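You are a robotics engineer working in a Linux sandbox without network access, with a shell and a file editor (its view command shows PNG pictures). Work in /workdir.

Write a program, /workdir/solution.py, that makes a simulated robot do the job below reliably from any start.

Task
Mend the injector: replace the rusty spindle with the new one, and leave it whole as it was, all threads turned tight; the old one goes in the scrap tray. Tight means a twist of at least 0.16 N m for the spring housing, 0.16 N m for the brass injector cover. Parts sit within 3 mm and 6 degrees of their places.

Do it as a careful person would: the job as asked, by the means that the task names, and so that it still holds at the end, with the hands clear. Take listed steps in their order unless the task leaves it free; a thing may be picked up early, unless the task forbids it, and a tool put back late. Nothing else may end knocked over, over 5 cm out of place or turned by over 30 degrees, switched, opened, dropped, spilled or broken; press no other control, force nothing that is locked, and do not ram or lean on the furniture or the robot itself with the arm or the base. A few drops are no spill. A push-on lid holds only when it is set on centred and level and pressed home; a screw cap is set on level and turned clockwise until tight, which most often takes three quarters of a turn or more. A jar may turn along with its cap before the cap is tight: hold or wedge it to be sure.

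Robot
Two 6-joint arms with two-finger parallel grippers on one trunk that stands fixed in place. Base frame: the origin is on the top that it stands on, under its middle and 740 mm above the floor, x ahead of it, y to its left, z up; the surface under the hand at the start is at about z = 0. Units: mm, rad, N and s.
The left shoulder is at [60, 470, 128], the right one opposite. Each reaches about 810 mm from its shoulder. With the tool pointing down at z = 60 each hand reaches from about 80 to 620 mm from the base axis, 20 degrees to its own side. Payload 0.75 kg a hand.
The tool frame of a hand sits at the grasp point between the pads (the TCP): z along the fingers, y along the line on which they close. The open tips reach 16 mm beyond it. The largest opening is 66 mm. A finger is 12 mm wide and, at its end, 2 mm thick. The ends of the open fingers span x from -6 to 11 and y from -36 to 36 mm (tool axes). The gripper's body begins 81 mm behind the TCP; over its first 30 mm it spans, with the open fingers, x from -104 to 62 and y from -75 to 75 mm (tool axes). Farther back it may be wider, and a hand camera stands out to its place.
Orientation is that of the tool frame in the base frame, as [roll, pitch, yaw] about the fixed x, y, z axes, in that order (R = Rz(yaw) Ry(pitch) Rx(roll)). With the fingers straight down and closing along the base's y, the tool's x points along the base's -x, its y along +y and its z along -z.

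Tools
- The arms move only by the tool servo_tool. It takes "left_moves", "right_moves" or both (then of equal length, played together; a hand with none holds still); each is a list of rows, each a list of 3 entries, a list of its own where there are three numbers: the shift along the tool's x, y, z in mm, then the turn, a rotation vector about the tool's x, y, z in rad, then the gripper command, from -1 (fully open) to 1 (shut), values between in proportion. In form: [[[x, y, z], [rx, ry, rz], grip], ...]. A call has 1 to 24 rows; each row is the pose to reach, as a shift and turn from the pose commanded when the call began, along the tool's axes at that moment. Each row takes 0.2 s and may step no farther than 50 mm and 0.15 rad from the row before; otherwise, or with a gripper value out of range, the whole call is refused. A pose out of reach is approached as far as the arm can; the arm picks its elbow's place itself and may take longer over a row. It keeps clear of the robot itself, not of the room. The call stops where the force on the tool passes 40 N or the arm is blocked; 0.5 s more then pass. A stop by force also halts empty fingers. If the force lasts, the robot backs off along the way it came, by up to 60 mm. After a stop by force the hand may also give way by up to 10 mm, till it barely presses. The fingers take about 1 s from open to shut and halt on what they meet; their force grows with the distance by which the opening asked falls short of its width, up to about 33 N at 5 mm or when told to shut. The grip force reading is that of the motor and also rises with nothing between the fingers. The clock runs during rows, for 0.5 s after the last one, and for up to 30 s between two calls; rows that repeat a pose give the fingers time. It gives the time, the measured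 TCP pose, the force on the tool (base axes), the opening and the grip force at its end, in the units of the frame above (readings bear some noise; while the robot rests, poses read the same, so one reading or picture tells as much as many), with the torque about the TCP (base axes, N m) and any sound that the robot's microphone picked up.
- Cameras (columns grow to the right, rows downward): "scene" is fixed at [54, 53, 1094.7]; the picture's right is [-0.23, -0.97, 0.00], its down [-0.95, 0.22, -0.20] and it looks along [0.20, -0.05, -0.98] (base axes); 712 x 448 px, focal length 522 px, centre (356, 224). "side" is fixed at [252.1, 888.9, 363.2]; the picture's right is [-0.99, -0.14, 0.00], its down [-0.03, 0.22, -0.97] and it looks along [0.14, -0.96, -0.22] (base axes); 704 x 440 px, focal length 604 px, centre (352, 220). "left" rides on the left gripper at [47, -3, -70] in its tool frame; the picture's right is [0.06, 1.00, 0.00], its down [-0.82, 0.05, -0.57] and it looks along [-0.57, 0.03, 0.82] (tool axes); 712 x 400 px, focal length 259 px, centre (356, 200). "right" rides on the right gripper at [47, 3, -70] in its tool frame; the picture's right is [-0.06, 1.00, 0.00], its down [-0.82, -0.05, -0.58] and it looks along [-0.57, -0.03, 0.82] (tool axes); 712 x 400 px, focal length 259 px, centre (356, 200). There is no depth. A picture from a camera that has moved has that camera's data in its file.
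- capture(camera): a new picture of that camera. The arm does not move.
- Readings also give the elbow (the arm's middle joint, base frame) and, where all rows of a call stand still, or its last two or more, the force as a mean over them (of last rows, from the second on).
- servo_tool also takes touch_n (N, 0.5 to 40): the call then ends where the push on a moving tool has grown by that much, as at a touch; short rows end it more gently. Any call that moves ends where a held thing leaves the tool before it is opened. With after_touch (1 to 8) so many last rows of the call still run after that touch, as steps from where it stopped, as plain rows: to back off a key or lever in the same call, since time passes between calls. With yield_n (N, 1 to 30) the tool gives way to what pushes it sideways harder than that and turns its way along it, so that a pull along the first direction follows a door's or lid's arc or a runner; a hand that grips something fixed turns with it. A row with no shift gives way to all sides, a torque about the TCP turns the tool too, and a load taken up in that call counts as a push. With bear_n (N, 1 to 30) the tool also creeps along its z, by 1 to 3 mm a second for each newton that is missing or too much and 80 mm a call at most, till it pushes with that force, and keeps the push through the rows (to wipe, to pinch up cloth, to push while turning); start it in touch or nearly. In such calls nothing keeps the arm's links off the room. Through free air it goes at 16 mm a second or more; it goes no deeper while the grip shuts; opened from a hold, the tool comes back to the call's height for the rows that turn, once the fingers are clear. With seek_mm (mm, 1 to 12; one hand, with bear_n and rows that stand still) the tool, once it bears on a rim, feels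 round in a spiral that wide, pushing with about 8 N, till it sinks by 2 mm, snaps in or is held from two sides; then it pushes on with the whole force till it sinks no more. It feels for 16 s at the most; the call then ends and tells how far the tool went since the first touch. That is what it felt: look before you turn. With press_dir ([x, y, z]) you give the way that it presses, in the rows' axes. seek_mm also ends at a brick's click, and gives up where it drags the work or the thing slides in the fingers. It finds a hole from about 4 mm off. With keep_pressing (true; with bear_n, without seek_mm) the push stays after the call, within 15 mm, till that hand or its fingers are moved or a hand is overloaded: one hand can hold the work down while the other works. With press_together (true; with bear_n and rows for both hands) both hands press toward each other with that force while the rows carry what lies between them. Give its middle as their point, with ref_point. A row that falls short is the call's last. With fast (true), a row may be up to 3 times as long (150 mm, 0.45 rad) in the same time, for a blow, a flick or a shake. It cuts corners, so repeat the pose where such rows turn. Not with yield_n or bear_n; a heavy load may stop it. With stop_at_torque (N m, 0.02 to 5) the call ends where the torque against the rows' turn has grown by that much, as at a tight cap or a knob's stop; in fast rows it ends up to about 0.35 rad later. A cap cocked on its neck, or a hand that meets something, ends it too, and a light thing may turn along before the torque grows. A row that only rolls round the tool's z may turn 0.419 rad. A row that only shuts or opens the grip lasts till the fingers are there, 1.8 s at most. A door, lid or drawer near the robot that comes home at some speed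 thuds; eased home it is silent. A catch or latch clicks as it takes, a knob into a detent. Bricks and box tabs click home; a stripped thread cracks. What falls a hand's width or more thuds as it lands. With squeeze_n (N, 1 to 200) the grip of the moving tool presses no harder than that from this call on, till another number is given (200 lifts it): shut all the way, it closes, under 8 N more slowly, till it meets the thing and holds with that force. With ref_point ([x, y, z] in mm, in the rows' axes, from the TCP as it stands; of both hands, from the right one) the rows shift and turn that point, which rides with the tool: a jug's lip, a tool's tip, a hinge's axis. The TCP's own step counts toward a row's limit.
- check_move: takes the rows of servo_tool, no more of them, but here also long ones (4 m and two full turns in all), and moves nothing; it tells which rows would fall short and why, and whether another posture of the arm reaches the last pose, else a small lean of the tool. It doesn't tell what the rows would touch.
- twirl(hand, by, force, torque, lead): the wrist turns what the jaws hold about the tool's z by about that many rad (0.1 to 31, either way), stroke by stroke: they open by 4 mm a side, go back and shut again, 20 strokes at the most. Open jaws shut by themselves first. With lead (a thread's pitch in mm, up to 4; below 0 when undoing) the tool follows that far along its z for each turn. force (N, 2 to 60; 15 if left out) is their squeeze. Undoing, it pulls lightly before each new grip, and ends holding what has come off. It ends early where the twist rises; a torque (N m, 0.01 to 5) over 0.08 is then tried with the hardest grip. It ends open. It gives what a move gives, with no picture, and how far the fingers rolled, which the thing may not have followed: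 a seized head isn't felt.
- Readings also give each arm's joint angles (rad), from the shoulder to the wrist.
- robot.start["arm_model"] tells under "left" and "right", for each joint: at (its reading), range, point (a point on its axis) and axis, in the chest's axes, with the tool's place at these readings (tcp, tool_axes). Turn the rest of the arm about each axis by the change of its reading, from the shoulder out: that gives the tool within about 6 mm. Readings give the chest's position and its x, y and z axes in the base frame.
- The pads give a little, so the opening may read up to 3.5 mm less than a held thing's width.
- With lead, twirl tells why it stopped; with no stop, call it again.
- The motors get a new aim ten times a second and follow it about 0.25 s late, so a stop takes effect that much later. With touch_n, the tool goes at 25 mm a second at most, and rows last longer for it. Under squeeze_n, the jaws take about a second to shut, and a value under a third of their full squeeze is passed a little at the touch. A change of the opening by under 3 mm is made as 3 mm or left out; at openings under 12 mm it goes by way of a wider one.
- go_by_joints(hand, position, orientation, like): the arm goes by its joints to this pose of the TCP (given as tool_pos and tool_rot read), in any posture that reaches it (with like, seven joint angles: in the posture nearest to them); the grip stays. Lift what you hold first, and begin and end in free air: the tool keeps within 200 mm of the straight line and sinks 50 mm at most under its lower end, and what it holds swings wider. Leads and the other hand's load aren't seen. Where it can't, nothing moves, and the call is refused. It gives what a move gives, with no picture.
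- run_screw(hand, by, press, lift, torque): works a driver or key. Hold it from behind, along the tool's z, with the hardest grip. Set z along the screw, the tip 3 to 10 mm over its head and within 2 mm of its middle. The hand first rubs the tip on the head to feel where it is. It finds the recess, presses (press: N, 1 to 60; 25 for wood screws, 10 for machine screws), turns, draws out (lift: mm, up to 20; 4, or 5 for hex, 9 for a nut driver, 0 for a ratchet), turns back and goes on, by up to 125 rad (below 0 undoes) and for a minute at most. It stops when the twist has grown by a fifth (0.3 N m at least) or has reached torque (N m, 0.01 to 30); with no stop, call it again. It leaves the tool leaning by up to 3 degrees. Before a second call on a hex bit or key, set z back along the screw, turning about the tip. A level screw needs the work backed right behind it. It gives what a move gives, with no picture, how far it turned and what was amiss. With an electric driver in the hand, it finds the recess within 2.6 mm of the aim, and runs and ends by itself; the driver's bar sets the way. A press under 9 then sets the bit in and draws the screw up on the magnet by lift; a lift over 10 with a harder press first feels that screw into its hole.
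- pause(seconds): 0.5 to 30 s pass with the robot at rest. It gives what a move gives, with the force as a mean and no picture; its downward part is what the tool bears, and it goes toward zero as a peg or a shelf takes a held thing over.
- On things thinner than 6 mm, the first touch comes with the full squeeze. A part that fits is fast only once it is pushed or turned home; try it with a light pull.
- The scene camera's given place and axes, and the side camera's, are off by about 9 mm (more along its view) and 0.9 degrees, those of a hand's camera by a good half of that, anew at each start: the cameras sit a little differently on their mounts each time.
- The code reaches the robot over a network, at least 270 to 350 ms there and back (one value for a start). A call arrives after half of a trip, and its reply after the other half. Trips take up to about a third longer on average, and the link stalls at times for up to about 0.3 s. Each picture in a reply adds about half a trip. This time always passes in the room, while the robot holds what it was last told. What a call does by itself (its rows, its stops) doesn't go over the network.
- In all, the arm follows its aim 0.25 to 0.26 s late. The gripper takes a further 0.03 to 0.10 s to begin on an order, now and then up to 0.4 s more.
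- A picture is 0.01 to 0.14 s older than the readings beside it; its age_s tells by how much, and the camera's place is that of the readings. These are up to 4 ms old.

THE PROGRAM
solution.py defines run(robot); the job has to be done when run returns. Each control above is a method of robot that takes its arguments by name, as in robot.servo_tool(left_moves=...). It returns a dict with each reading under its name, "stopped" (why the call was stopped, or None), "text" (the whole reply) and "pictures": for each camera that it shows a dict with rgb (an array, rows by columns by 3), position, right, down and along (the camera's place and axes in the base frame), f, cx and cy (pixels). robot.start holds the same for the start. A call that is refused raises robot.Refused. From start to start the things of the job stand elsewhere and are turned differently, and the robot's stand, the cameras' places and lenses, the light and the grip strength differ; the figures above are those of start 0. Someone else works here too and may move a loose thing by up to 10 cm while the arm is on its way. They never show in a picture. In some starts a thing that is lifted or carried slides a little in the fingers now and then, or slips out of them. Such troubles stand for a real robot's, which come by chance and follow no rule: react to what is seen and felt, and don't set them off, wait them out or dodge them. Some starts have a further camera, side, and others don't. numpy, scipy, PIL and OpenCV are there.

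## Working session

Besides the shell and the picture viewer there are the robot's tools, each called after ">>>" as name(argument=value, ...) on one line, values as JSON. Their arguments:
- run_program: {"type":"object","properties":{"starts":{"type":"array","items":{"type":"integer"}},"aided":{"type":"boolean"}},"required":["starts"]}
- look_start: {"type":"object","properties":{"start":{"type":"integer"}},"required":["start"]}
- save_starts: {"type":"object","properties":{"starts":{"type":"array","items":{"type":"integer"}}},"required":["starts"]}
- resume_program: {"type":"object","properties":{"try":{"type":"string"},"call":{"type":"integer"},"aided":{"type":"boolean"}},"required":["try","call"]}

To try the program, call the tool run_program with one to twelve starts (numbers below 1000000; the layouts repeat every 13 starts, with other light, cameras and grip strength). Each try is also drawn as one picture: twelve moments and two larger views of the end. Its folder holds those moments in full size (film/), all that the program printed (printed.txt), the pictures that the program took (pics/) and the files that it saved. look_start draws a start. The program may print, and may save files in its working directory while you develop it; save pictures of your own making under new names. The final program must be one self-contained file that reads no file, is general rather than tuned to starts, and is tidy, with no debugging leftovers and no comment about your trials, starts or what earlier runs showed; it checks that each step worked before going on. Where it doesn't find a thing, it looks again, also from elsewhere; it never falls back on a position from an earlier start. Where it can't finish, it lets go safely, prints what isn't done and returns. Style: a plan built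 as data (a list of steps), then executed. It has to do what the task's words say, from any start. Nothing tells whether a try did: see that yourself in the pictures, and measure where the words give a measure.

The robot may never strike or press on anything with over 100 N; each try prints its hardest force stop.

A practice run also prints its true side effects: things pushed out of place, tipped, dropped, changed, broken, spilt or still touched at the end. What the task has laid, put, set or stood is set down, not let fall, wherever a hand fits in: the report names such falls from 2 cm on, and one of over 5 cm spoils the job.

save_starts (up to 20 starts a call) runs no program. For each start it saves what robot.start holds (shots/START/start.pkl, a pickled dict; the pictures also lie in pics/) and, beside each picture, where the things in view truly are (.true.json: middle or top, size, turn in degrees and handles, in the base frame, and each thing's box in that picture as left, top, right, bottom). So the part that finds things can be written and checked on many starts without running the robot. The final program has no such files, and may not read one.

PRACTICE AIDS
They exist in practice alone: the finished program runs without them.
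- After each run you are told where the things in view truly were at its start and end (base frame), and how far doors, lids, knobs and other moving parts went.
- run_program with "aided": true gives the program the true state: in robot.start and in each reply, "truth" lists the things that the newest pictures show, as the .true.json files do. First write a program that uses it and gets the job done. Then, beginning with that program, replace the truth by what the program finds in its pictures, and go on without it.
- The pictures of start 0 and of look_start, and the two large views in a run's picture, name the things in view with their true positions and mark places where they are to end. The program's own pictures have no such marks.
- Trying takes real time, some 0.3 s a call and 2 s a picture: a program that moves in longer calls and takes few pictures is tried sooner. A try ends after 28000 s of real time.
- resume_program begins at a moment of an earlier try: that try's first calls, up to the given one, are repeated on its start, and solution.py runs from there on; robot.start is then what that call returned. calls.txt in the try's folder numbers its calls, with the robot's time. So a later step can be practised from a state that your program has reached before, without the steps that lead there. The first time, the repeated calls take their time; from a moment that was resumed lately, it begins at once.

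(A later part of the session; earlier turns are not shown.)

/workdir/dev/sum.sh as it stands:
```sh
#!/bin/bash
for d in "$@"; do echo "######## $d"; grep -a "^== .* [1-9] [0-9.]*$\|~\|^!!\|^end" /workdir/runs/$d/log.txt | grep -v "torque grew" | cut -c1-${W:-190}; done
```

```bash
cd /workdir; cat src/80_job.py; cat dev/t0.py dev/show.py dev/ed.py
```

```text
# ---------------------------------------------------------------- the steps of the job

SEATED = 2.5  # a part this near its seat sits on it
STROKE = 1.5  # the wrist turns this far either way
# Twists beyond the friction of the wrist, in N m: where the strokes end, what is aimed at, and what will do.
STOP_TWIST, FULL_TWIST, LEAST_TWIST = 0.2, 0.33, 0.2


class Job(Bench):
    """Each step can be begun again from wherever a trouble has left it."""

    def find_injector(self):
        for arm in self.arms:
            self.use(arm)
            views, centre = self.survey_views, np.array([300, 0.25 * arm.shoulder[1]])
            for thing in (LEAFLET, TRAY):
                self.search(thing, views, centre, 550)
            solids = self.solids(STAND, COVER)
            guesses = tinted_poses(COVER, [standing(0, 0, COVER.seat)], views, solids, centre, 550, 12)
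            guesses += [standing(*pose.p[:2], COVER.seat)
                        for pose in tinted_poses(STAND, STAND.rests, views, solids, centre, 550, 3)]
            cover = best_of(COVER, guesses, views, solids)
            if cover:
                self.poses[COVER] = cover
                guesses = [rest.moved(cover.p * [1, 1, 0]) for rest in STAND.rests]
                stand = best_of(STAND, guesses, views, self.solids(STAND))
                if stand:
                    self.poses[STAND] = stand
                    self.search(BLOCK, views, centre, 550)
                    return
        for arm in self.arms:
            arm.wood = None
        self.survey_views = []
        raise Trouble("the injector is nowhere to be seen")

    def survey(self):
        """Refine the working arm's calibration round the injector, and map what is there."""
        centre = self.poses[STAND].p
        self.arms.sort(key=lambda arm: length(arm.shoulder - centre))
        self.use(self.arms[0])
        views = [view for view in self.survey_views if view.arm is self.arm]
        views += self.look_around(centre + 60 * EZ, 180, 7, 50)
        for yaw in YAWS[::8]:
            views += self.look_around(centre + 140 * heading(yaw + 1.5), 105, 1)
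        if not calibrate(self.arm, views):
            raise Trouble("the close views of the bench do not agree")
        self.survey_views = views
        for thing in list(self.poses):
            if not self.refit(thing, views, 4):
                self.search(thing, views, centre, 550)
        for thing in (LEAFLET, TRAY, BLOCK, NEW_SPINDLE):
            if thing not in self.poses:
                self.search(thing, views, centre * [1, 0.5, 0], 330)
        for part in INJECTOR_PARTS:
            self.poses[part] = self.seat(part, part.seat)
        self.bare = bare_places(views, centre)

    def lay_ready(self, part):
        """Make sure that a new part lies where the working arm can take it to its seat."""
        self.bring_near(part, spins(self.seat(part)), self.arms[0], INJECTOR_PARTS)
        self.use(self.arms[0])
        self.inspect(part)

    # -- threads

    def ready_to_turn(self, part):
        """Bring the fingers round a threaded part; tells the grip and the wrist angles that bound a stroke."""
        arm, height = self.arms[0], part.holds[0]
        self.use(arm)
        self.inspect(part)
        pad = self.poses[part].outer([0, 0, height])
        x, y, _ = pad - arm.shoulder
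        leans = [about_z(np.arctan2(y, x)) @ turn(EX * lean) @ DOWN for lean in sorted(spread(0.13, 0.005), key=abs)]
        tools = [Pose(pad - R @ part.pad, R) for R in leans]
        tool = next((tool for tool in tools if within_limits(arm.joints(tool) * [1.002, 1, 1, 1, 1, 1])), None)
        if not tool:
            raise Trouble(f"the {part.name} is out of reach")
        grip = part.grips[0]
        self.reach_round(part, tool, grip)
        space = Space(arm, self.solids(part), grip.opening)
        blocked = [angle for angle in spread(STROKE, 0.25) if space.room(np.r_[arm.q[:5], angle]) < 0]
        low = max([-STROKE] + [angle + 0.25 for angle in blocked if angle < 0])
        high = min([STROKE] + [angle - 0.25 for angle in blocked if angle >= 0])
        if high - low < 0.5:
            raise Trouble(f"the hand has no room to turn the {part.name}")
        return grip, low, high

    def unscrew(self, part):
        """Undo a threaded part stroke by stroke, till a light pull lifts it off."""
        grip, low, high = self.ready_to_turn(part)
        arm, turned, needed = self.arm, 0.0, 2 * np.pi * THREAD_TURNS
        while turned < 2 * needed:
            arm.roll(high)
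            self.close_on(part, grip)
            stopped = arm.roll(low, **({"stop_at_torque": 0.4} if turned else {}))
            turned += max(high - arm.q[5], 0.5)
            trace("stroke", turned, stopped, arm.twist(), arm.tool.p)
            if stopped or turned > needed + 0.3:
                before = arm.tool
                arm.glide(before.moved(20 * EZ), 4, free=False)
                trace("pull", arm.tool.p - before.p)
                if arm.tool.p[2] > before.p[2] + 6:
                    self.hold(part, replace(grip, hold=grip.hold.moved(-THREAD_LENGTH * EZ)))
                    self.rise()
                    return self.measure()
                arm.glide(before, 4, free=False)
            arm.grip(grip.opening)
        raise Trouble(f"the {part.name} does not come off")

    def draw_tight(self, high, friction):
        """Turn on in small steps till the twist is full; tells whether the thread has taken enough."""
        arm, twists = self.arm, [0.0, 0.0]
        while arm.q[5] < high and twists[-1] < FULL_TWIST and len(twists) < 40:
            arm.roll(arm.q[5] + arm.lag[5] + 0.025)
            twists.append(-arm.twist() - friction)
            trace("snug", arm.q[5], arm.lag[5], twists[-1])
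        return sorted(twists)[-2] > LEAST_TWIST

    def tighten(self, part):
        """Screw a part down stroke by stroke till it stops, then draw it up tight."""
        self.find(part)
        if self.part or not self.on_injector(part):
            self.fit(part)
        grip, low, high = self.ready_to_turn(part)
        arm, turned, stopped, tight, frictions = self.arm, 0.0, None, False, [0.1]
        while not tight and turned < 4 * np.pi * THREAD_TURNS:
            arm.roll(low)
            self.close_on(part, grip)
            if stopped:
                stopped, tight = None, self.draw_tight(high, np.median(frictions))
            else:
                stopped = arm.roll(high, 0.15, stop_at_torque=STOP_TWIST)
                frictions += [] if stopped else [-arm.twist()]
            turned += max(arm.q[5] - low, 1.0)
            trace("stroke", turned, stopped, arm.twist(), arm.tool.p)
            arm.grip(grip.opening)
        self.rise()
        if not tight:
            self.take(part, spins(self.seat(part)))
            raise Trouble(f"the thread of the {part.name} does not take")
        self.poses[part] = self.seat(part, part.seat)
        self.inspect(part)
        if abs(self.poses[part].p[2] - part.seat) > 2.5:
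            raise Trouble(f"the {part.name} is not screwed home")

    # -- parts off and on

    def set_aside(self, part):
        """Take a part off the injector and stand it on a free place."""
        self.find(part)
        if not self.part and self.on_injector(part):
            self.use(self.arms[0])
            if part.threaded:
                self.unscrew(part)
            else:
                self.take(part, self.parking(part, part.grips[0]))
        if self.part:
            self.park()

    def tray_poses(self, part):
        floor = np.r_[self.poses[TRAY].p[:2], TRAY_FLOOR]
        return [part.resting(floor, about_z(yaw) @ about_y(tip)) for yaw in YAWS for tip in (-1.2, 1.2)]

    def in_tray(self, part):
        return np.all(np.abs(self.poses[TRAY].inner(part.middle(self.poses[part]))) < [59, 44, 28])

    def draw_out(self, part):
        """Take a part that is to be scrapped off the injector."""
        self.find(TRAY)
        self.find(part)
        if not self.part and self.on_injector(part):
            self.fetch(part, self.tray_poses(part), self.arms)

    def scrap(self, part):
        """Lay a part in the scrap tray."""
        self.find(TRAY)
        self.find(part)
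        if self.part or not self.in_tray(part):
            self.fetch(part, self.tray_poses(part), self.arms)
            self.inspect(TRAY)
            self.set_down(self.tray_poses(part), TRAY)
            self.lose(part)
            if not self.search(part, self.inspect(TRAY), self.last_seen[part], 150) or not self.in_tray(part):
                raise Trouble(f"the {part.name} is not in the tray")

    def fit(self, part):
        """Slide a part onto the injector's axis till it rests on its seat."""
        seat = self.seat(part)
        self.find(part)
        if self.part or length(self.poses[part].p - seat.p) > SEATED:
            self.fetch(part, spins(seat), self.arms[:1])
            self.slide_on(part, self.carry(spins(seat)))
        self.inspect(part)
        if length(self.poses[part].p - seat.p) > SEATED:
            raise Trouble(f"the {part.name} does not sit on its seat")

    def slide_on(self, part, seat):
        arm, rest = self.arm, seat.p[2]

        def at(height):
            return self.tool_for(seat.moved((height - rest) * EZ))

        arm.glide(at(part.mouth + 7), 6)
        self.measure()
        arm.settle(at(part.mouth + 3), self.grip.hold.p)
        trace("aligned", part.name, arm.tool.outer(self.grip.hold.p) - seat.p)
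        for height in np.arange(rest + 7, part.mouth - 3, 10)[::-1]:
            arm.glide(at(height), 2, free=False)
            trace("  want", height, arm.tool.outer(self.grip.hold.p) - seat.p * [1, 1, 0])
            if arm.tool.p[2] > at(height).p[2] + 8:
                break
            last = height < rest + 8
            arm.settle(at(height), self.grip.hold.p, across=0.6 if last and part.threaded else 1.4, along=4.0, lean=0.03, tries=3)
        else:
            arm.lower(at(rest), 2)
        self.measure()
        pose = self.poses[part]
        trace("inserted", part.name, pose.p - seat.p, pose.axis)
        if pose.p[2] > min(rest + 8, part.mouth - 4) or length(part.middle(pose) - part.middle(seat)) > 9:
            raise Trouble(f"the {part.name} did not slide on")
        self.let_go()
        self.poses[part] = seat
        self.rise()

    # -- getting clear

    def get_clear(self):
        """After a trouble: free the fingers unless they carry a part, lift the hand, and shun what it was after."""
        if self.aim:
            self.arm.shunned.append(self.aim)
            self.aim = None
        self.arm.grip(self.arm.opening)
        self.drop_if_gone()
        if not self.part and self.arm.opening == 0:
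            self.arm.grip(self.arm.width + PLAY)
        self.rise()

    def empty_hand(self):
        self.get_clear()
        if self.part:
            self.park()


# ---------------------------------------------------------------- the plan

@dataclass
class Step:
    """A step of the plan.  The steps after a vital one cannot be done without it."""
    title: str
    action: callable
    things: tuple = ()
    vital: bool = True


PLAN = [
    Step("find the injector", Job.find_injector),
    Step("survey the bench round it", Job.survey),
    Step("lay the new spindle ready", Job.lay_ready, (NEW_SPINDLE,)),
    Step("unscrew the cover and set it aside", Job.set_aside, (COVER,)),
    Step("unscrew the spring housing and set it aside", Job.set_aside, (HOUSING,)),
    Step("set the collar aside", Job.set_aside, (COLLAR,)),
    Step("set the spring aside", Job.set_aside, (SPRING,)),
    Step("draw the rusty spindle out", Job.draw_out, (RUSTY_SPINDLE,)),
    Step("lay the rusty spindle in the scrap tray", Job.scrap, (RUSTY_SPINDLE,), vital=False),
    Step("fit the new spindle", Job.fit, (NEW_SPINDLE,)),
    Step("fit the spring", Job.fit, (SPRING,)),
    Step("fit the collar", Job.fit, (COLLAR,)),
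    Step("fit the spring housing", Job.fit, (HOUSING,)),
    Step("tighten the spring housing", Job.tighten, (HOUSING,)),
    Step("fit the cover", Job.fit, (COVER,)),
    Step("tighten the cover", Job.tighten, (COVER,)),
]
LET_GO = Step("put down what the hand holds", Job.empty_hand)
WITHDRAW = Step("withdraw the hand", Job.go_home)
ATTEMPTS = 10


def run(robot):
    job = Job(robot)

    def done(step):
        for attempt in range(ATTEMPTS):
            try:
                trace("==", step.title, attempt, job.arm.reply["clock"])
                if attempt:
                    job.get_clear()
                step.action(job, *step.things)
                return True
            except (Trouble, robot.Refused) as trouble:
                print(f"Trouble in the step '{step.title}': {trouble}")
        return False

    undone = []
    for index, step in enumerate(PLAN):
        if not done(step):
            undone.append(step)
            if not done(LET_GO) or step.vital:
                undone += PLAN[index + 1:]
                break
    if not done(WITHDRAW):
        undone.append(WITHDRAW)
    print("Not done: " + "; ".join(step.title for step in undone) if undone else "The injector is mended.")
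import sys,pickle,time,numpy as np,cv2
sys.path.insert(0,'/workdir/dev')
from sol import *
import sol
class A: pass
THINGS={t.name:t for t in (STAND,TRAY,BLOCK,LEAFLET,COVER,HOUSING,COLLAR,SPRING,RUSTY_SPINDLE,NEW_SPINDLE)}
def mkview(d):
    rgb=d['rgb'] if d['rgb'].ndim==3 else cv2.imdecode(d['rgb'],1)
    v=View(dict(rgb=rgb,f=d['f'],cx=rgb.shape[1]/2,cy=rgb.shape[0]/2),Pose(*d['cam']))
    v.tool=Pose(*d['tool']); v.hide_fingers(d['w']); v.tag=d['tag']; v.truth=d['truth']; v.w=d['w']; v.q=d['q']; v.d=d
    v.arm=A(); v.arm.wood=d.get('wood'); v.poses={THINGS[n]:Pose(*p) for n,p in (d.get('poses') or {}).items()}
    return v
def rundir(run):
    import glob
    return run if '/' in run else '/workdir/runs/'+run
def load(run,sel=None):
    D=pickle.load(open(rundir(run)+'/views.pkl','rb'))
    return [mkview(d) for d in (D if sel is None else [D[i] for i in sel])]
class FakeRobot:
    def __init__(s): s.start=pickle.load(open('/workdir/shots/0/start.pkl','rb'))
def jobat(v):
    j=Job(FakeRobot()); j.arm=[a for a in j.arms if a.side==v.d['side']][0]
    j.arm.errors=v.d['errors']; j.arm.wood=v.d['wood']; j.arm.q=v.q; j.poses=dict(v.poses); j.arm.width=j.arm.opening=v.w
    if v.d['held']: j.part=THINGS[v.d['held'][0]]; j.grip=Grip(Pose(*v.d["held"][1:]),v.w+1,v.w+15,0); j.first_hold=j.grip.hold; j.bias=np.zeros(3)
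    return j
NOTHING=Solids([drum(1,-900,-890)])
def crop(view,items,centre,half=60,sc=4,flip=True):
    c=np.round(view.project(np.array(centre,float))).astype(int)
    M=np.array([[sc,0,-(c[0]-half)*sc],[0,sc,-(c[1]-half)*sc]],float)
    im=cv2.warpAffine(view.rgb[...,::-1].copy(),M,(int(2*half*sc),int(2*half*sc)),flags=cv2.INTER_CUBIC)
    for k,(s,p) in enumerate(items):
        _,px,_=traced(getattr(s,'shape',s),p,view,NOTHING)
        for u in px@M[:,:2].T+M[:,2]: cv2.circle(im,(int(round(u[0])),int(round(u[1]))),1,[(0,255,0),(255,0,255),(255,255,0),(0,0,255)][k%4],-1)
    return im[::-1,::-1].copy() if flip else im
def whole(view,overlay=True):
    im=view.rgb[...,::-1].copy()
    P=dict(view.poses)
    if view.d.get('held'): P[THINGS[view.d['held'][0]]]=view.tool@Pose(*view.d['held'][1:])
    if overlay:
        for t,p in P.items():
            S=Solids([drum(1,-900,-890)]+[pp.outer(c) for tt,pp in P.items() if tt is not t for c in tt.pieces])
            for u in traced(t.shape,p,view,S)[1][::2]: im[int(round(u[1])),int(round(u[0]))]=(0,255,0)
    return im[::-1,::-1].copy()
def sheet(ims,cols,out='/workdir/m0.png'):
    ims=list(ims)
    while len(ims)%cols: ims.append(np.zeros_like(ims[0]))
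    cv2.imwrite(out,np.vstack([np.hstack(ims[i:i+cols]) for i in range(0,len(ims),cols)]))
def label(im,t):
    cv2.putText(im,str(t),(4,14),0,0.45,(0,255,255),1); return im
from t0 import *
ids=[int(a) for a in sys.argv[2:]]
V=load(sys.argv[1],ids)
sheet([label(whole(v),f'{i} {v.tag} {v.d["clock"]}') for i,v in zip(ids,V)],2 if len(V)<7 else 3)
def edit(name,*pairs):
    p='/workdir/src/'+name; s=open(p).read()
    for a,b in zip(pairs[::2],pairs[1::2]):
        if isinstance(a,tuple):
            i=s.index(a[0]); j=s.index(a[1],i+1) if a[1] else len(s); s=s[:i]+b+s[j:]
        else:
            assert s.count(a)==1,(s.count(a),a); s=s.replace(a,b)
    open(p,'w').write(s)
```

```bash
cd /workdir; W=220 dev/sum.sh 024_start34 024_start38 024_start39 | head -150
```

```text
######## 024_start34
   ~moved 226.10 brass injector cover [191.0, 200.0, 119.0] -> [191.0, 202.0, 133.0] 2 tool [193.01 200.15 149.26]
   ~DROP brass injector cover [228.98 343.95 168.82]
   ~moved 237.10 leaflet [408.0, 287.0, 133.0] -> [421.0, 286.0, 133.0] 0 tool [229.09 344.66 169.14]
   ~reply 237.10 None ['heard: thud']
!! Trouble in the step 'unscrew the cover and set it aside': forced drop
== unscrew the cover and set it aside 1 237.10
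   ~moved 388.40 spring housing [190.0, 199.0, 121.0] -> [191.0, 200.0, 140.0] 1 tool [193.48 198.33 155.98]
   ~moved 657.20 rusty spindle [281.0, -19.0, 17.0] -> [279.0, -14.0, 14.0] 99 tool [279.32  -6.31  35.78]
   ~DROP blue pressure spring [202.06 183.04 180.35]
!! Trouble in the step 'fit the spring': forced drop
== fit the spring 1 830.40
   ~DROP bronze spring collar [255.59 355.37 138.33]
   ~reply 1038.40 None ['heard: thud']
!! Trouble in the step 'fit the collar': forced drop
== fit the collar 1 1038.40
   ~moved 1167.40 brass injector cover [238.0, 411.0, 24.0] -> [234.0, 404.0, 24.0] 90 tool [235.21 412.65  25.77]
   ~moved 1171.10 brass injector cover [234.0, 404.0, 24.0] -> [232.0, 401.0, 23.0] 90 tool [233.91 412.04 116.69]
!! Trouble in the step 'fit the collar': the bronze spring collar was hemmed in
== fit the collar 2 1171.10
   ~moved 1187.00 bronze spring collar [249.0, 360.0, 6.0] -> [247.0, 357.0, 6.0] 0 tool [280.56 330.38 114.92]
!! Trouble in the step 'fit the collar': the bronze spring collar is not where it was
== fit the collar 3 1195.00
   ~moved 1274.20 brass injector cover [232.0, 401.0, 23.0] -> [236.0, 407.0, 24.0] 90 tool [244.84 363.15  45.75]
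!! Trouble in the step 'fit the collar': the bronze spring collar is no longer there
== fit the collar 4 1274.20
   ~moved 1276.20 brass injector cover [236.0, 407.0, 24.0] -> [258.0, 449.0, 24.0] 90 tool [244.24 365.26  43.73]
!! Trouble in the step 'fit the collar': the bronze spring collar is nowhere to be seen
== fit the collar 5 1595.70
!! Trouble in the step 'fit the collar': the bronze spring collar is out of reach
== fit the collar 6 1645.60
!! Trouble in the step 'fit the collar': the bronze spring collar is out of reach
== fit the collar 7 1706.20
!! Trouble in the step 'fit the collar': the bronze spring collar is out of reach
== fit the collar 8 1750.50
!! Trouble in the step 'fit the collar': the bronze spring collar is no longer there
== fit the collar 9 1837.40
!! Trouble in the step 'fit the collar': the bronze spring collar is out of reach
!! Not done: fit the collar; fit the spring housing; tighten the spring housing; fit the cover; tighten the cover
end 1919.00 974.56 cpu 206.52 MB 388
######## 024_start38
   ~moved 317.30 brass injector cover [341.0, 200.0, 119.0] -> [340.0, 200.0, 134.0] 2 tool [343.96 196.26 154.79]
   ~DROP brass injector cover [268.76 189.69 211.71]
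   ~moved 330.40 spindle block [244.0, 43.0, 15.0] -> [236.0, 42.0, 15.0] 0 tool [268.86 189.89 211.8 ]
   ~moved 330.40 scrap tray [430.0, -20.0, 14.0] -> [444.0, -21.0, 14.0] 0 tool [268.86 189.89 211.8 ]
   ~reply 330.40 None ['heard: thud']
!! Trouble in the step 'unscrew the cover and set it aside': forced drop
== unscrew the cover and set it aside 1 330.40
   ~moved 332.50 scrap tray [444.0, -21.0, 14.0] -> [449.0, -22.0, 14.0] 0 tool [268.66 189.59 211.81]
   ~moved 555.20 spring housing [340.0, 200.0, 121.0] -> [340.0, 202.0, 134.0] 1 tool [343.13 197.55 143.68]
!! Trouble in the step 'lay the rusty spindle in the scrap tray': the scrap tray is not where it was
== lay the rusty spindle in the scrap tray 1 792.00
   ~moved 882.20 rusty spindle [453.0, -24.0, 20.0] -> [446.0, -17.0, 14.0] 95 tool [454.93  -4.    32.16]
   ~DROP bronze spring collar [337.12 195.19 191.2 ]
   ~reply 1147.50 None ['heard: thud']
!! Trouble in the step 'fit the collar': forced drop
== fit the collar 1 1147.50
!! Trouble in the step 'fit the collar': the bronze spring collar is nowhere to be seen
== fit the collar 2 1499.30
!! Trouble in the step 'fit the collar': the bronze spring collar is not where it was
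== fit the collar 3 1593.00
!! Trouble in the step 'fit the collar': the brass injector cover is no longer there
== fit the collar 4 1764.20
!! Trouble in the step 'fit the collar': the bronze spring collar is not where it was
== fit the collar 5 1804.90
!! Trouble in the step 'fit the collar': the bronze spring collar is not where it was
== fit the collar 6 1892.00
!! Trouble in the step 'fit the collar': the bronze spring collar is not where it was
== fit the collar 7 1976.00
!! Trouble in the step 'fit the collar': the bronze spring collar is out of reach
== fit the collar 8 2228.20
!! Trouble in the step 'fit the collar': the bronze spring collar is not where it was
== fit the collar 9 2423.70
!! Trouble in the step 'fit the collar': the bronze spring collar is nowhere to be seen
!! Not done: fit the collar; fit the spring housing; tighten the spring housing; fit the cover; tighten the cover
end 2726.50 1362.89 cpu 385.17 MB 395
######## 024_start39
   ~moved 234.30 brass injector cover [341.0, 199.0, 119.0] -> [341.0, 200.0, 132.0] 2 tool [347.06 205.04 149.95]
   ~moved 372.20 spring housing [341.0, 199.0, 121.0] -> [342.0, 200.0, 136.0] 2 tool [348.24 204.87 151.53]
   ~DROP bronze spring collar [446.51 342.77 121.47]
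   ~reply 448.50 None ['heard: thud']
!! Trouble in the step 'set the collar aside': forced drop
== set the collar aside 1 448.50
   ~DROP blue pressure spring [399.06 339.43 144.87]
   ~reply 547.90 None ['heard: thud']
!! Trouble in the step 'set the spring aside': forced drop
== set the spring aside 1 547.90
   ~moved 680.50 rusty spindle [430.0, -22.0, 18.0] -> [429.0, -14.0, 14.0] 98 tool [444.49   7.33  29.32]
   ~DROP new spindle [301.89 137.16 164.7 ]
!! Trouble in the step 'fit the new spindle': forced drop
== fit the new spindle 1 752.40
   ~moved 986.00 blue pressure spring [191.0, 53.0, 10.0] -> [194.0, 51.0, 10.0] 90 tool [196.35  52.79  18.26]
!! Trouble in the step 'fit the collar': the bronze spring collar did not slide on
== fit the collar 1 1178.50
   ~moved 1214.20 bronze spring collar [328.0, 175.0, 148.0] -> [65.0, 178.0, 11.0] 90 tool [327.73 169.91 154.83]
   ~moved 1215.90 bronze spring collar [65.0, 178.0, 11.0] -> [-336.0, 1397.0, -699.0] 121 tool [327.63 169.89 155.04]
   ~reply 1215.90 None ['heard: thud, thud, thud']
   ~moved 1219.90 bronze spring collar [-336.0, 1397.0, -699.0] -> [-2453.0, 3397.0, -734.0] 0 tool [346.12 205.74 180.52]
!! Trouble in the step 'fit the collar': the bronze spring collar is not where it was
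== fit the collar 2 1233.20
!! Trouble in the step 'fit the collar': the bronze spring collar is nowhere to be seen
== fit the collar 3 1494.80
   ~reply 1880.30 stopped in row 10 (left hand): the held thing left the tool; the commanded pose is now the measured one ['stopped in row 10 (left hand): the held thing left the tool; the commanded pose is now the measu
!! Trouble in the step 'fit the collar': the left arm was stopped: stopped in row 10 (left hand): the held thing left the tool; the commanded pose is now the measured one
== fit the collar 4 1880.30
!! Trouble in the step 'fit the collar': the bronze spring collar is not where it was
== fit the collar 5 1906.00
!! Trouble in the step 'fit the collar': the bronze spring collar is out of reach
== fit the collar 6 2146.70
!! Trouble in the step 'fit the collar': the bronze spring collar is out of reach
== fit the collar 7 2436.60
   ~reply 2510.50 stopped in row 13 (right hand): the arm was blocked; the commanded pose is now the measured one ['the right forearm leant on something, up to 28 N', 'stops so far: 1', 'stopped in row 13 (right hand): t
!! Trouble in the step 'fit the collar': the right arm was stopped: stopped in row 13 (right hand): the arm was blocked; the commanded pose is now the measured one
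== fit the collar 8 2510.50
   ~reply 2571.70 stopped in row 13 (right hand): the arm was blocked; the commanded pose is now the measured one ['the right forearm leant on something, up to 17 N', 'stops so far: 2', 'stopped in row 13 (right hand): t
!! Trouble in the step 'fit the collar': the right arm was stopped: stopped in row 13 (right hand): the arm was blocked; the commanded pose is now the measured one
== fit the collar 9 2571.70
   ~reply 2656.90 stopped in row 13 (right hand): the arm was blocked (forearm on something outside); the commanded pose is now the measured one ['the right forearm leant on something, up to 35 N', 'stops so far: 3', 'st
!! Trouble in the step 'fit the collar': the right arm was stopped: stopped in row 13 (right hand): the arm was blocked (forearm on something outside); the commanded pose is now the measured one
!! Not done: fit the collar; fit the spring housing; tighten the spring housing; fit the cover; tighten the cover
end 2662.40 1295.79 cpu 325.14 MB 419
```

```bash
cd /workdir; grep -a -n "" runs/024_start34/log.txt | sed -n '/== fit the collar 0/,$p' | cut -c1-260 | grep -v "\[view" | head -90
```

```text
367:== fit the collar 0 986.90
371:refit bronze spring collar [244.51 409.36   0.34] [-0.1   0.2   0.32] 0.87 466
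372:notice leaflet 0.40 53
373:notice scrap tray 0.00 0
374:notice spindle block 0.00 0
375:notice bronze spring collar 0.87 466
376:notice spring housing 0.70 305
377:notice brass injector cover 0.77 254
378:notice rusty spindle 0.00 0
379:  way left 0.25 5.04 [-0.32 -0.24  2.61  0.01  0.79 -0.01]
381:refit bronze spring collar [244.58 409.45   0.31] [ 0.06  0.09 -0.03] 0.89 155
383:refit bronze spring collar [244.8  409.29   0.27] [ 0.23 -0.17 -0.04] 0.87 155
384:closed bronze spring collar 19.80 | true [ 51. 211.   6.] tilt 0
386:measure bronze spring collar [ 3.2   0.6  20.07] [ 0.66 -0.44 -0.  ] [0.86, 0.86, 0.86, 0.86, 0.87] 126
387:bias bronze spring collar [-0.13  0.01  0.26] [0.09 0.78 0.35]
389:measure bronze spring collar [ 2.98  0.76 20.94] [-1.03  0.69  0.  ] [0.85, 0.85, 0.85, 0.86, 0.85] 128
390:   ~DROP bronze spring collar [255.59 355.37 138.33]
391:   ~reply 1038.40 None ['heard: thud']
392:!! Trouble in the step 'fit the collar': forced drop
393:== fit the collar 1 1038.40
398:search bronze spring collar [(array([254., 362.,   9.]), 0.39, 0.37), (array([284.,  -7.,  17.]), 0.47, 0.4), (array([252., 360.,   6.]), 0.81, 0.76)]
402:search bronze spring collar [(array([305., 314.,  12.]), 0.54, np.float64(0.3)), (array([284., 331.,  11.]), 0.51, 0.44), (array([280., 331.,  11.]), 0.58, 0.47)]
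403:relay brass injector cover left [278.12 389.01  24.  ] [-0.87  0.5   0.  ] 18.96
407:refit brass injector cover [272.   332.96  25.21] [-0.08 -0.35  0.06] 0.70 574
408:notice leaflet 0.38 127
409:notice scrap tray 0.00 7
410:notice spindle block 0.00 0
411:notice spring housing 0.72 419
412:notice brass injector cover 0.70 573
413:notice rusty spindle 0.00 0
414:notice bronze spring collar 0.55 40
415:  way left 9.20 8.56 [-0.6  -0.06  2.4  -0.21  0.69 -2.18]
417:refit brass injector cover [272.02 332.75  25.15] [ 0.02 -0.22 -0.05] 0.60 203
419:refit brass injector cover [271.92 332.39  24.98] [-0.11 -0.36 -0.17] 0.50 201
420:closed brass injector cover 46.60 | true [86. 94. 24.] tilt 90
422:measure brass injector cover [-47.02   0.19  -7.19] [-0.94  1.78 -0.  ] [0.64, 0.66, 0.66, 0.64, 0.64] 205
423:bias brass injector cover [ 0.72 -0.03 -0.94] [ 0.28  0.44 -1.29]
425:measure brass injector cover [-47.98   0.59  -5.96] [ 1.3  -0.24  0.  ] [0.67, 0.67, 0.68, 0.67, 0.67] 206
427:measure brass injector cover [-47.95   0.83  -5.59] [-0.48  0.43  0.  ] [0.66, 0.66, 0.67, 0.67, 0.66] 206
428:down brass injector cover [-0.84  0.46 -1.74] | true [ 48. 211.  24.] tilt 90
429:   ~moved 1167.40 brass injector cover [238.0, 411.0, 24.0] -> [234.0, 404.0, 24.0] 90 tool [235.21 412.65  25.77]
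430:   ~moved 1171.10 brass injector cover [234.0, 404.0, 24.0] -> [232.0, 401.0, 23.0] 90 tool [233.91 412.04 116.69]
431:!! Trouble in the step 'fit the collar': the bronze spring collar was hemmed in
432:== fit the collar 2 1171.10
434:   ~moved 1187.00 bronze spring collar [249.0, 360.0, 6.0] -> [247.0, 357.0, 6.0] 0 tool [280.56 330.38 114.92]
437:refit bronze spring collar [277.15 337.84  10.35] [-2.11  1.63  0.11] 0.09 458
438:!! Trouble in the step 'fit the collar': the bronze spring collar is not where it was
439:== fit the collar 3 1195.00
444:search bronze spring collar [(array([199., 402.,  12.]), 0.47, 0.4), (array([248., 374.,  12.]), 0.49, 0.44), (array([248., 374.,  12.]), 0.48, 0.43)]
448:search bronze spring collar [(array([218., 391.,  13.]), 0.54, 0.49), (array([249., 373.,  11.]), 0.57, 0.52), (array([249., 373.,  11.]), 0.58, 0.52)]
449:relay bronze spring collar left [349.15 586.51  10.6 ] [0.87 0.5  0.  ] 39.69
453:refit bronze spring collar [250.86 377.5   11.25] [-0.26  0.12  0.3 ] 0.54 383
454:notice leaflet 0.42 81
455:notice scrap tray 0.00 0
456:notice spindle block 0.85 89
457:notice spring housing 0.72 622
458:notice brass injector cover 0.29 463
459:search brass injector cover [(array([263., 412.,  25.]), 0.3, 0.28), (array([236., 401.,  23.]), 0.65, 0.6), (array([237., 400.,  23.]), 0.59, 0.55)]
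460:notice rusty spindle 0.00 0
461:notice bronze spring collar 0.55 382
462:  way left 9.00 10.16 [-0.61 -0.19  2.55  0.16  0.81  1.41]
463:   ~moved 1274.20 brass injector cover [232.0, 401.0, 23.0] -> [236.0, 407.0, 24.0] 90 tool [244.84 363.15  45.75]
465:refit bronze spring collar [245.77 376.72  11.25] [-5.09 -0.78 -0.  ] 0.18 102
466:!! Trouble in the step 'fit the collar': the bronze spring collar is no longer there
467:== fit the collar 4 1274.20
468:   ~moved 1276.20 brass injector cover [236.0, 407.0, 24.0] -> [258.0, 449.0, 24.0] 90 tool [244.24 365.26  43.73]
473:search bronze spring collar [(array([252., 353.,  10.]), 0.42, 0.39), (array([253., 353.,   9.]), 0.43, 0.4), (array([251., 357.,   5.]), 0.88, 0.83)]
477:search bronze spring collar [(array([256., 356.,  10.]), 0.31, 0.28), (array([229., 262.,  21.]), 0.35, 0.31), (array([230., 263.,  14.]), 0.44, np.float64(0.31))]
478:search bronze spring collar [(array([225., 455.,  11.]), 0.35, 0.31), (array([249., 436.,  11.]), 0.43, 0.31), (array([231., 267.,  15.]), 0.41, 0.37)]
491:search bronze spring collar [(array([246., 442.,  10.]), 0.34, 0.32), (array([332., -77.,  16.]), 0.56, 0.47), (array([332., -80.,  16.]), 0.48, 0.39)]
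495:search bronze spring collar [(array([311., -82.,   9.]), 0.31, 0.27), (array([290., -17.,  17.]), 0.38, 0.33), (array([297., -37.,  17.]), 0.39, 0.35)]
496:search bronze spring collar [(array([246., 442.,  10.]), 0.34, 0.32), (array([332., -77.,  16.]), 0.56, 0.47), (array([332., -80.,  16.]), 0.48, 0.39)]
500:search bronze spring collar [(array([320., -92.,   3.]), 0.29, 0.24), (array([313., -85.,   8.]), 0.37, 0.32), (array([355., -26.,  10.]), 0.37, 0.34)]
501:search bronze spring collar [(array([246., 442.,  10.]), 0.34, 0.32), (array([332., -77.,  16.]), 0.56, 0.47), (array([332., -80.,  16.]), 0.48, 0.39)]
505:search bronze spring collar [(array([312., -83.,  13.]), 0.32, 0.28), (array([293., -35.,  16.]), 0.31, 0.28), (array([290., -17.,  18.]), 0.35, 0.31)]
517:search bronze spring collar [(array([204., 325.,  12.]), 0.28, 0.28), (array([333., -81.,  15.]), 0.33, 0.31), (array([333., -81.,  15.]), 0.35, 0.34)]
529:calibrate 173 8153 0.33 [  7.84  10.08   0.24 -33.18  -3.56  10.36  -7.22  -4.61   1.27  -1.17   1.5   -0.85  -2.29 -10.15   1.83   0.19]
541:search bronze spring collar [(array([251., 168.,  10.]), 0.31, 0.31), (array([299., -84.,  10.]), 0.25, 0.24), (array([331., -82.,  16.]), 0.38, 0.37)]
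542:!! Trouble in the step 'fit the collar': the bronze spring collar is nowhere to be seen
543:== fit the collar 5 1595.70
548:search bronze spring collar [(array([240., 220.,  11.]), 0.68, 0.55), (array([292., -31.,  16.]), 0.73, 0.54), (array([292., -31.,  16.]), 0.74, 0.55)]
552:search bronze spring collar [(array([287.,   2.,  16.]), 0.48, 0.37), (array([286.,   2.,  16.]), 0.48, 0.37), (array([242., 208.,  11.]), 0.51, 0.46)]
553:!! Trouble in the step 'fit the collar': the bronze spring collar is out of reach
554:== fit the collar 6 1645.60
559:search bronze spring collar [(array([293., -31.,  17.]), 0.73, 0.53), (array([278.,  -3.,  16.]), 0.79, 0.61), (array([251., 356.,   5.]), 0.69, 0.64)]
562:search bronze spring collar [(array([252., 346.,  10.]), 0.47, 0.42), (array([251., 351.,  10.]), 0.52, 0.44), (array([255., 347.,  10.]), 0.47, 0.42)]
563:search bronze spring collar [(array([252., 355.,   7.]), 0.61, 0.55), (array([293., -31.,  17.]), 0.73, 0.53), (array([278.,  -3.,  16.]), 0.79, 0.61)]
567:search bronze spring collar [(array([304.,  41.,   9.]), 0.53, 0.47), (array([306.,  41.,   9.]), 0.53, 0.47), (array([300.,  38.,  10.]), 0.29, 0.24)]
568:!! Trouble in the step 'fit the collar': the bronze spring collar is out of reach
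569:== fit the collar 7 1706.20
```

```bash
cd /workdir; W=220 dev/sum.sh 024_start33 024_start35 024_start36 024_start40 024_start41 024_start42 | head -190
```

```text
######## 024_start33
   ~moved 217.60 brass injector cover [140.0, 200.0, 119.0] -> [140.0, 201.0, 134.0] 1 tool [141.   202.07 151.07]
   ~moved 342.70 spring housing [141.0, 201.0, 121.0] -> [144.0, 203.0, 138.0] 1 tool [142.3  204.26 154.69]
   ~DROP bronze spring collar [155.7  204.19 175.66]
!! Trouble in the step 'set the collar aside': forced drop
== set the collar aside 1 413.10
   ~moved 614.80 rusty spindle [231.0, -25.0, 22.0] -> [235.0, -17.0, 14.0] 99 tool [250.3   -6.55  37.26]
   ~DROP new spindle [147.2  198.48 188.13]
   ~reply 690.40 None ['heard: thud, thud']
!! Trouble in the step 'fit the new spindle': forced drop
== fit the new spindle 1 690.40
   ~moved 811.70 new spindle [262.0, 366.0, 10.0] -> [256.0, 367.0, 10.0] 98 tool [263.17 371.74  20.17]
!! Trouble in the step 'fit the collar': the bronze spring collar was hemmed in
== fit the collar 1 1054.00
!! Trouble in the step 'fit the collar': the bronze spring collar is not where it was
== fit the collar 2 1094.40
!! Trouble in the step 'fit the collar': the bronze spring collar is nowhere to be seen
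== fit the collar 3 1431.40
   ~moved 1824.50 brass injector cover [310.0, 209.0, 40.0] -> [246.0, 196.0, 40.0] 0 tool [310.3  208.84 117.27]
!! Trouble in the step 'fit the cover': the brass injector cover is not where it was
== fit the cover 1 1837.50
!! The injector is mended.
end 2242.70 1128.16 cpu 242.89 MB 383
######## 024_start35
   ~moved 215.40 brass injector cover [240.0, 200.0, 119.0] -> [240.0, 202.0, 133.0] 1 tool [247.27 202.6  149.62]
   ~moved 336.50 spring housing [240.0, 200.0, 121.0] -> [239.0, 201.0, 134.0] 1 tool [246.14 202.1  143.35]
   ~moved 563.70 rusty spindle [330.0, -21.0, 20.0] -> [330.0, -14.0, 14.0] 99 tool [334.33  -4.51  36.02]
   ~DROP new spindle [180.03  81.91 169.22]
!! Trouble in the step 'fit the new spindle': forced drop
== fit the new spindle 1 634.30
   ~DROP brass injector cover [317.35 156.49 208.87]
   ~moved 1204.30 leaflet [454.0, 294.0, 133.0] -> [460.0, 297.0, 133.0] 0 tool [317.05 156.19 207.9 ]
   ~moved 1204.30 scrap tray [330.0, -20.0, 14.0] -> [329.0, -32.0, 14.0] 0 tool [317.05 156.19 207.9 ]
   ~reply 1204.30 None ['heard: thud']
!! Trouble in the step 'fit the cover': forced drop
== fit the cover 1 1204.30
   ~moved 1207.60 brass injector cover [243.0, 75.0, 24.0] -> [194.0, 64.0, 24.0] 90 tool [316.46 157.19 208.17]
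   ~moved 1224.70 rusty spindle [330.0, -14.0, 14.0] -> [330.0, -19.0, 14.0] 99 tool [316.96 383.43 181.88]
!! The injector is mended.
end 1496.70 675.10 cpu 88.18 MB 329
######## 024_start36
   ~moved 228.00 brass injector cover [190.0, 200.0, 119.0] -> [190.0, 201.0, 134.0] 1 tool [184.35 198.13 150.44]
   ~DROP brass injector cover [341.27 129.18 174.78]
   ~reply 240.80 None ['heard: thud']
!! Trouble in the step 'unscrew the cover and set it aside': forced drop
== unscrew the cover and set it aside 1 240.80
   ~moved 385.10 spring housing [190.0, 200.0, 121.0] -> [190.0, 199.0, 137.0] 1 tool [184.57 197.06 147.02]
   ~DROP bronze spring collar [201.51 177.26 171.74]
!! Trouble in the step 'set the collar aside': forced drop
== set the collar aside 1 458.60
!! Trouble in the step 'set the collar aside': the bronze spring collar is nowhere to be seen
== set the collar aside 2 739.10
   ~moved 1083.10 rusty spindle [282.0, -23.0, 20.0] -> [284.0, -16.0, 14.0] 99 tool [280.8   -5.29  36.22]
   ~DROP blue pressure spring [217.36 162.24 172.64]
!! Trouble in the step 'fit the spring': forced drop
== fit the spring 1 1250.80
!! Trouble in the step 'fit the spring': the blue pressure spring was hemmed in
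== fit the spring 2 1359.60
!! Trouble in the step 'fit the spring': the blue pressure spring is out of reach
== fit the spring 3 1360.90
!! Trouble in the step 'fit the spring': the blue pressure spring is out of reach
== fit the spring 4 1406.80
!! Trouble in the step 'fit the spring': the blue pressure spring is out of reach
== fit the spring 5 1452.70
!! Trouble in the step 'fit the spring': the blue pressure spring is out of reach
== fit the spring 6 1497.00
!! Trouble in the step 'fit the spring': the blue pressure spring is out of reach
== fit the spring 7 1544.00
!! Trouble in the step 'fit the spring': the blue pressure spring is out of reach
== fit the spring 8 1589.90
!! Trouble in the step 'fit the spring': the blue pressure spring is out of reach
== fit the spring 9 1634.60
!! Trouble in the step 'fit the spring': the blue pressure spring is out of reach
!! Not done: fit the spring; fit the collar; fit the spring housing; tighten the spring housing; fit the cover; tighten the cover
end 1695.40 889.68 cpu 186.73 MB 370
######## 024_start40
   ~moved 229.20 brass injector cover [240.0, 200.0, 119.0] -> [239.0, 201.0, 134.0] 1 tool [233.61 188.84 149.12]
   ~moved 358.70 spring housing [240.0, 199.0, 121.0] -> [238.0, 200.0, 137.0] 2 tool [233.36 188.44 151.13]
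   ~DROP spring housing [236.15 197.35 219.  ]
!! Trouble in the step 'unscrew the spring housing and set it aside': forced drop
== unscrew the spring housing and set it aside 1 365.80
   ~moved 381.80 spring housing [245.0, 216.0, 150.0] -> [253.0, 218.0, 149.0] 43 tool [222.42 187.83 196.84]
   ~reply 384.00 stopped in row 4 (left hand): the force on the tool passed its limit at 40 N (the readings are from after the stop); the commanded pose is now the measured one ['stops so far: 1, the hardest at 40 N', 's
!! Trouble in the step 'unscrew the spring housing and set it aside': the left arm was stopped: stopped in row 4 (left hand): the force on the tool passed its limit at 40 N (the readings are from after the stop); the com
== unscrew the spring housing and set it aside 2 384.00
   ~moved 391.00 spring housing [254.0, 217.0, 150.0] -> [257.0, 213.0, 150.0] 44 tool [325.38 175.86 184.97]
   ~moved 400.80 spring housing [257.0, 213.0, 150.0] -> [255.0, 210.0, 151.0] 42 tool [240.78 198.93 187.22]
   ~moved 404.90 spring housing [255.0, 210.0, 151.0] -> [240.0, 200.0, 121.0] 0 tool [232.83 149.95 187.66]
   ~moved 595.40 spring housing [239.0, 200.0, 121.0] -> [236.0, 202.0, 137.0] 0 tool [231.12 190.94 157.62]
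   ~moved 816.60 rusty spindle [328.0, -25.0, 17.0] -> [328.0, -22.0, 14.0] 98 tool [322.35 -15.81  28.18]
   ~DROP spring housing [168.75 214.9  190.36]
   ~reply 1151.90 None ['heard: thud', 'stops so far: 1, the hardest at 40 N']
!! Trouble in the step 'fit the spring housing': forced drop
== fit the spring housing 1 1151.90
   ~force 1260.50 [1.1, -2.4, 25.2] [235.61 180.76 189.29]
!! Trouble in the step 'fit the spring housing': the spring housing did not slide on
== fit the spring housing 2 1260.50
   ~force 1262.30 [0.8, -1.6, 25.2] [235.73 180.67 189.31]
   ~force 1277.10 [2.9, -1.4, 26.1] [233.74 184.45 189.15]
   ~force 1279.80 [0.5, -0.9, 27.0] [234.22 184.74 181.64]
   ~force 1282.40 [0.8, -1.6, 28.1] [234.   185.85 178.4 ]
   ~force 1285.00 [-1.5, 1.2, 34.8] [233.77 187.46 165.72]
   ~force 1287.60 [-0.9, 2.2, 33.8] [233.38 188.03 151.99]
   ~force 1293.30 [-1.4, 1.4, 33.3] [232.98 186.19 150.07]
   ~force 1294.60 [-1.4, 0.0, 27.7] [232.92 186.14 147.72]
   ~force 1295.90 [-3.2, 1.9, 33.2] [232.73 186.23 147.32]
   ~force 1297.20 [-4.7, 4.5, 34.0] [232.84 186.32 146.91]
   ~reply 1300.10 stopped in row 8 (left hand): the force on the tool passed its limit at 41 N (the readings are from after the stop); the commanded pose is now the measured one ['stops so far: 2, the hardest at 41 N', '
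!! Trouble in the step 'fit the spring housing': the left arm was stopped: stopped in row 8 (left hand): the force on the tool passed its limit at 41 N (the readings are from after the stop); the commanded pose is now th
== fit the spring housing 3 1300.10
!! Trouble in the step 'fit the spring housing': the spring housing is not where it was
== fit the spring housing 4 1365.70
   ~moved 1380.30 spring housing [239.0, 197.0, 173.0] -> [170.0, 86.0, 25.0] 76 tool [237.31 188.94 187.11]
   ~moved 1384.20 spring housing [170.0, 86.0, 25.0] -> [-15.0, 295.0, 18.0] 90 tool [232.06 139.44 188.83]
!! Trouble in the step 'fit the spring housing': the spring housing is out of reach
== fit the spring housing 5 1474.90
!! Trouble in the step 'fit the spring housing': the spring housing is out of reach
== fit the spring housing 6 1517.70
!! Trouble in the step 'fit the spring housing': the spring housing is out of reach
== fit the spring housing 7 1559.90
!! Trouble in the step 'fit the spring housing': the spring housing is out of reach
== fit the spring housing 8 1603.60
!! Trouble in the step 'fit the spring housing': the spring housing is out of reach
== fit the spring housing 9 1646.40
!! Trouble in the step 'fit the spring housing': the spring housing is out of reach
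!! Not done: fit the spring housing; tighten the spring housing; fit the cover; tighten the cover
end 1699.00 847.98 cpu 136.41 MB 331
######## 024_start41
   ~moved 220.80 brass injector cover [140.0, 200.0, 119.0] -> [141.0, 202.0, 134.0] 1 tool [147.21 204.36 149.38]
   ~DROP brass injector cover [158.88 210.03 232.16]
   ~moved 229.10 leaflet [436.0, 284.0, 133.0] -> [455.0, 288.0, 133.0] 0 tool [159.37 210.33 231.88]
!! Trouble in the step 'unscrew the cover and set it aside': forced drop
== unscrew the cover and set it aside 1 229.10
   ~moved 480.90 spring housing [140.0, 200.0, 121.0] -> [141.0, 202.0, 137.0] 1 tool [147.68 204.3  147.  ]
   ~DROP blue pressure spring [296.57 108.87 136.02]
   ~reply 620.50 None ['heard: thud']
!! Trouble in the step 'set the spring aside': forced drop
== set the spring aside 1 620.50
   ~DROP rusty spindle [240.97 -10.99 142.24]
!! Trouble in the step 'lay the rusty spindle in the scrap tray': forced drop
== lay the rusty spindle in the scrap tray 1 736.70
   ~DROP new spindle [139.35 176.4  174.22]
   ~reply 824.50 None ['heard: thud']
!! Trouble in the step 'fit the new spindle': forced drop
== fit the new spindle 1 824.50
   ~moved 841.10 bronze spring collar [249.0, 129.0, 6.0] -> [260.0, 123.0, 6.0] 0 tool [216.88 221.6  184.33]
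!! Trouble in the step 'fit the collar': the bronze spring collar is not where it was
== fit the collar 1 1174.20
   ~moved 1276.90 bronze spring collar [260.0, 123.0, 6.0] -> [257.0, 121.0, 6.0] 0 tool [296.74 132.36  26.06]
   ~moved 1279.50 bronze spring collar [257.0, 121.0, 6.0] -> [252.0, 118.0, 6.0] 0 tool [297.23 132.06  26.06]
   ~moved 1279.50 brass injector cover [299.0, 109.0, 24.0] -> [293.0, 106.0, 24.0] 90 tool [297.23 132.06  26.06]
!! Trouble in the step 'fit the collar': the bronze spring collar was hemmed in
== fit the collar 2 1283.10
!! Trouble in the step 'fit the collar': the bronze spring collar is not where it was
== fit the collar 3 1307.70
   ~moved 1392.00 bronze spring collar [251.0, 117.0, 6.0] -> [255.0, 115.0, 6.0] 0 tool [291.13 128.23  23.4 ]
!! Trouble in the step 'fit the collar': the hand has no room to place the brass injector cover
== fit the collar 4 1398.50
   ~force 1409.10 [-9.5, 6.5, 27.7] [321.23 247.08  63.16]
   ~reply 1410.70 stopped in row 4 (left hand): the force on the tool passed its limit at 53 N (the readings are from after the stop); the commanded pose is now the measured one ['stops so far: 1, the hardest at 53 N', '
!! Trouble in the step 'fit the collar': the left arm was stopped: stopped in row 4 (left hand): the force on the tool passed its limit at 53 N (the readings are from after the stop); the commanded pose is now the measur
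== fit the collar 5 1410.70
   ~moved 1440.50 brass injector cover [321.0, 106.0, 26.0] -> [329.0, 112.0, 24.0] 90 tool [320.49 121.74  15.47]
!! Trouble in the step 'fit the collar': the brass injector cover is not where it was
== fit the collar 6 1465.70
!! Trouble in the step 'fit the collar': the bronze spring collar is not where it was
== fit the collar 7 1484.60
!! Trouble in the step 'fit the collar': the bronze spring collar is no longer there
== fit the collar 8 1575.70
!! Trouble in the step 'fit the collar': the bronze spring collar is no longer there
== fit the collar 9 1655.80
!! Trouble in the step 'fit the collar': the bronze spring collar is nowhere to be seen
!! Not done: fit the collar; fit the spring housing; tighten the spring housing; fit the cover; tighten the cover
end 1929.80 1023.39 cpu 220.41 MB 390
######## 024_start42
   ~moved 218.70 brass injector cover [140.0, 150.0, 119.0] -> [139.0, 151.0, 134.0] 1 tool [127.46 140.77 149.21]
   ~DROP brass injector cover [160.53 187.78 224.65]
   ~moved 228.40 leaflet [386.0, 277.0, 133.0] -> [451.0, 265.0, 133.0] 0 tool [161.38 188.92 227.06]
   ~reply 228.40 None ['heard: thud']
!! Trouble in the step 'unscrew the cover and set it aside': forced drop
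== unscrew the cover and set it aside 1 228.40
   ~moved 363.20 spring housing [139.0, 150.0, 121.0] -> [139.0, 151.0, 137.0] 1 tool [127.86 141.17 147.06]
   ~DROP rusty spindle [263.02 -55.81 147.28]
   ~reply 564.20 None ['heard: thud']
!! Trouble in the step 'lay the rusty spindle in the scrap tray': forced drop
== lay the rusty spindle in the scrap tray 1 564.20
   ~DROP blue pressure spring [298.77  12.97 189.88]
   ~reply 749.70 None ['heard: thud']
!! Trouble in the step 'fit the spring': forced drop
== fit the spring 1 749.70
```

```bash
cd /workdir; ls runs | tr '\n' ' '; echo; W=200 dev/sum.sh $(ls runs | grep -E "start(25|27)$"); cat runs/023_start37/*.txt | grep -a -i -B1 -A3 "side effect\|slip" | cut -c1-300 | head -20; ls runs/023_start37
```

```text
002_start7 003_start0 004_start0 005_start0 006_start0 007_start0 008_start0 008_start1 009_start0 009_start12 009_start13 009_start6 010_start0 010_start12 011_start0 012_start1 012_start10 012_start11 012_start12 012_start2 012_start3 012_start4 012_start5 012_start6 012_start7 012_start8 012_start9 013_start0 014_start0 015_start0 016_start0 016_start3 017_start1 017_start10 017_start11 017_start12 017_start2 017_start3 017_start4 017_start5 017_start6 017_start7 017_start8 017_start9 018_start1 018_start11 018_start12 018_start3 018_start4 018_start5 018_start6 018_start7 018_start8 019_start1 020_start1 021_start10 021_start12 021_start13 021_start14 021_start16 021_start24 021_start4 021_start6 022_start15 022_start17 022_start18 022_start19 022_start20 022_start21 022_start22 022_start23 022_start6 023_start25 023_start26 023_start27 023_start28 023_start29 023_start30 023_start31 023_start32 023_start37 024_start33 024_start34 024_start35 024_start36 024_start38 024_start39 024_start40 024_start41 024_start42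 
######## 023_start25
   ~moved 225.00 brass injector cover [341.0, 200.0, 119.0] -> [340.0, 202.0, 131.0] 2 tool [342.37 197.43 145.71]
   ~moved 353.70 spring housing [340.0, 200.0, 121.0] -> [339.0, 201.0, 133.0] 1 tool [342.19 198.03 141.92]
   ~moved 586.60 rusty spindle [430.0, -18.0, 19.0] -> [426.0, -12.0, 14.0] 99 tool [431.76  -3.24  34.26]
   ~reply 663.20 stopped in row 7 (left hand): the held thing left the tool; the commanded pose is now the measured one ['heard: thud', 'stopped in row 7 (left hand): the held thing left the tool; the
!! Trouble in the step 'fit the new spindle': the left arm was stopped: stopped in row 7 (left hand): the held thing left the tool; the commanded pose is now the measured one
== fit the new spindle 1 663.20
!! Trouble in the step 'fit the new spindle': the new spindle is out of reach
== fit the new spindle 2 753.30
!! Trouble in the step 'fit the new spindle': the new spindle is out of reach
== fit the new spindle 3 782.80
!! Trouble in the step 'fit the new spindle': the new spindle is out of reach
== fit the new spindle 4 805.00
!! Trouble in the step 'fit the new spindle': the new spindle is out of reach
== fit the new spindle 5 827.90
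!! Trouble in the step 'fit the new spindle': the new spindle is out of reach
== fit the new spindle 6 850.10
!! Trouble in the step 'fit the new spindle': the new spindle is out of reach
!! Not done: fit the new spindle; fit the spring; fit the collar; fit the spring housing; tighten the spring housing; fit the cover; tighten the cover
end 885.00 446.44 cpu 77.27 MB 330
######## 023_start27
   ~moved 223.00 brass injector cover [241.0, 200.0, 119.0] -> [241.0, 201.0, 133.0] 2 tool [234.74 188.65 148.64]
   ~moved 343.20 spring housing [240.0, 200.0, 121.0] -> [239.0, 201.0, 136.0] 2 tool [233.59 188.92 145.37]
!! Trouble in the step 'draw the rusty spindle out': the left arm fell short
== draw the rusty spindle out 1 503.70
   ~moved 581.50 rusty spindle [331.0, -14.0, 19.0] -> [333.0, -6.0, 14.0] 99 tool [324.67  -9.48  37.9 ]
   ~moved 864.30 brass injector cover [244.0, 351.0, 40.0] -> [219.0, 437.0, 40.0] 0 tool [303.24 297.17 115.23]
   ~reply 1116.70 stopped in row 8 (left hand): the held thing left the tool; the commanded pose is now the measured one ['stopped in row 8 (left hand): the held thing left the tool; the commanded pos
!! Trouble in the step 'fit the cover': the left arm was stopped: stopped in row 8 (left hand): the held thing left the tool; the commanded pose is now the measured one
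== fit the cover 1 1116.70
!! The injector is mended.
end 1392.30 598.89 cpu 71.10 MB 325
calls.txt
film
film.png
log.txt
pics
printed.txt
solution.py
views.pkl
```

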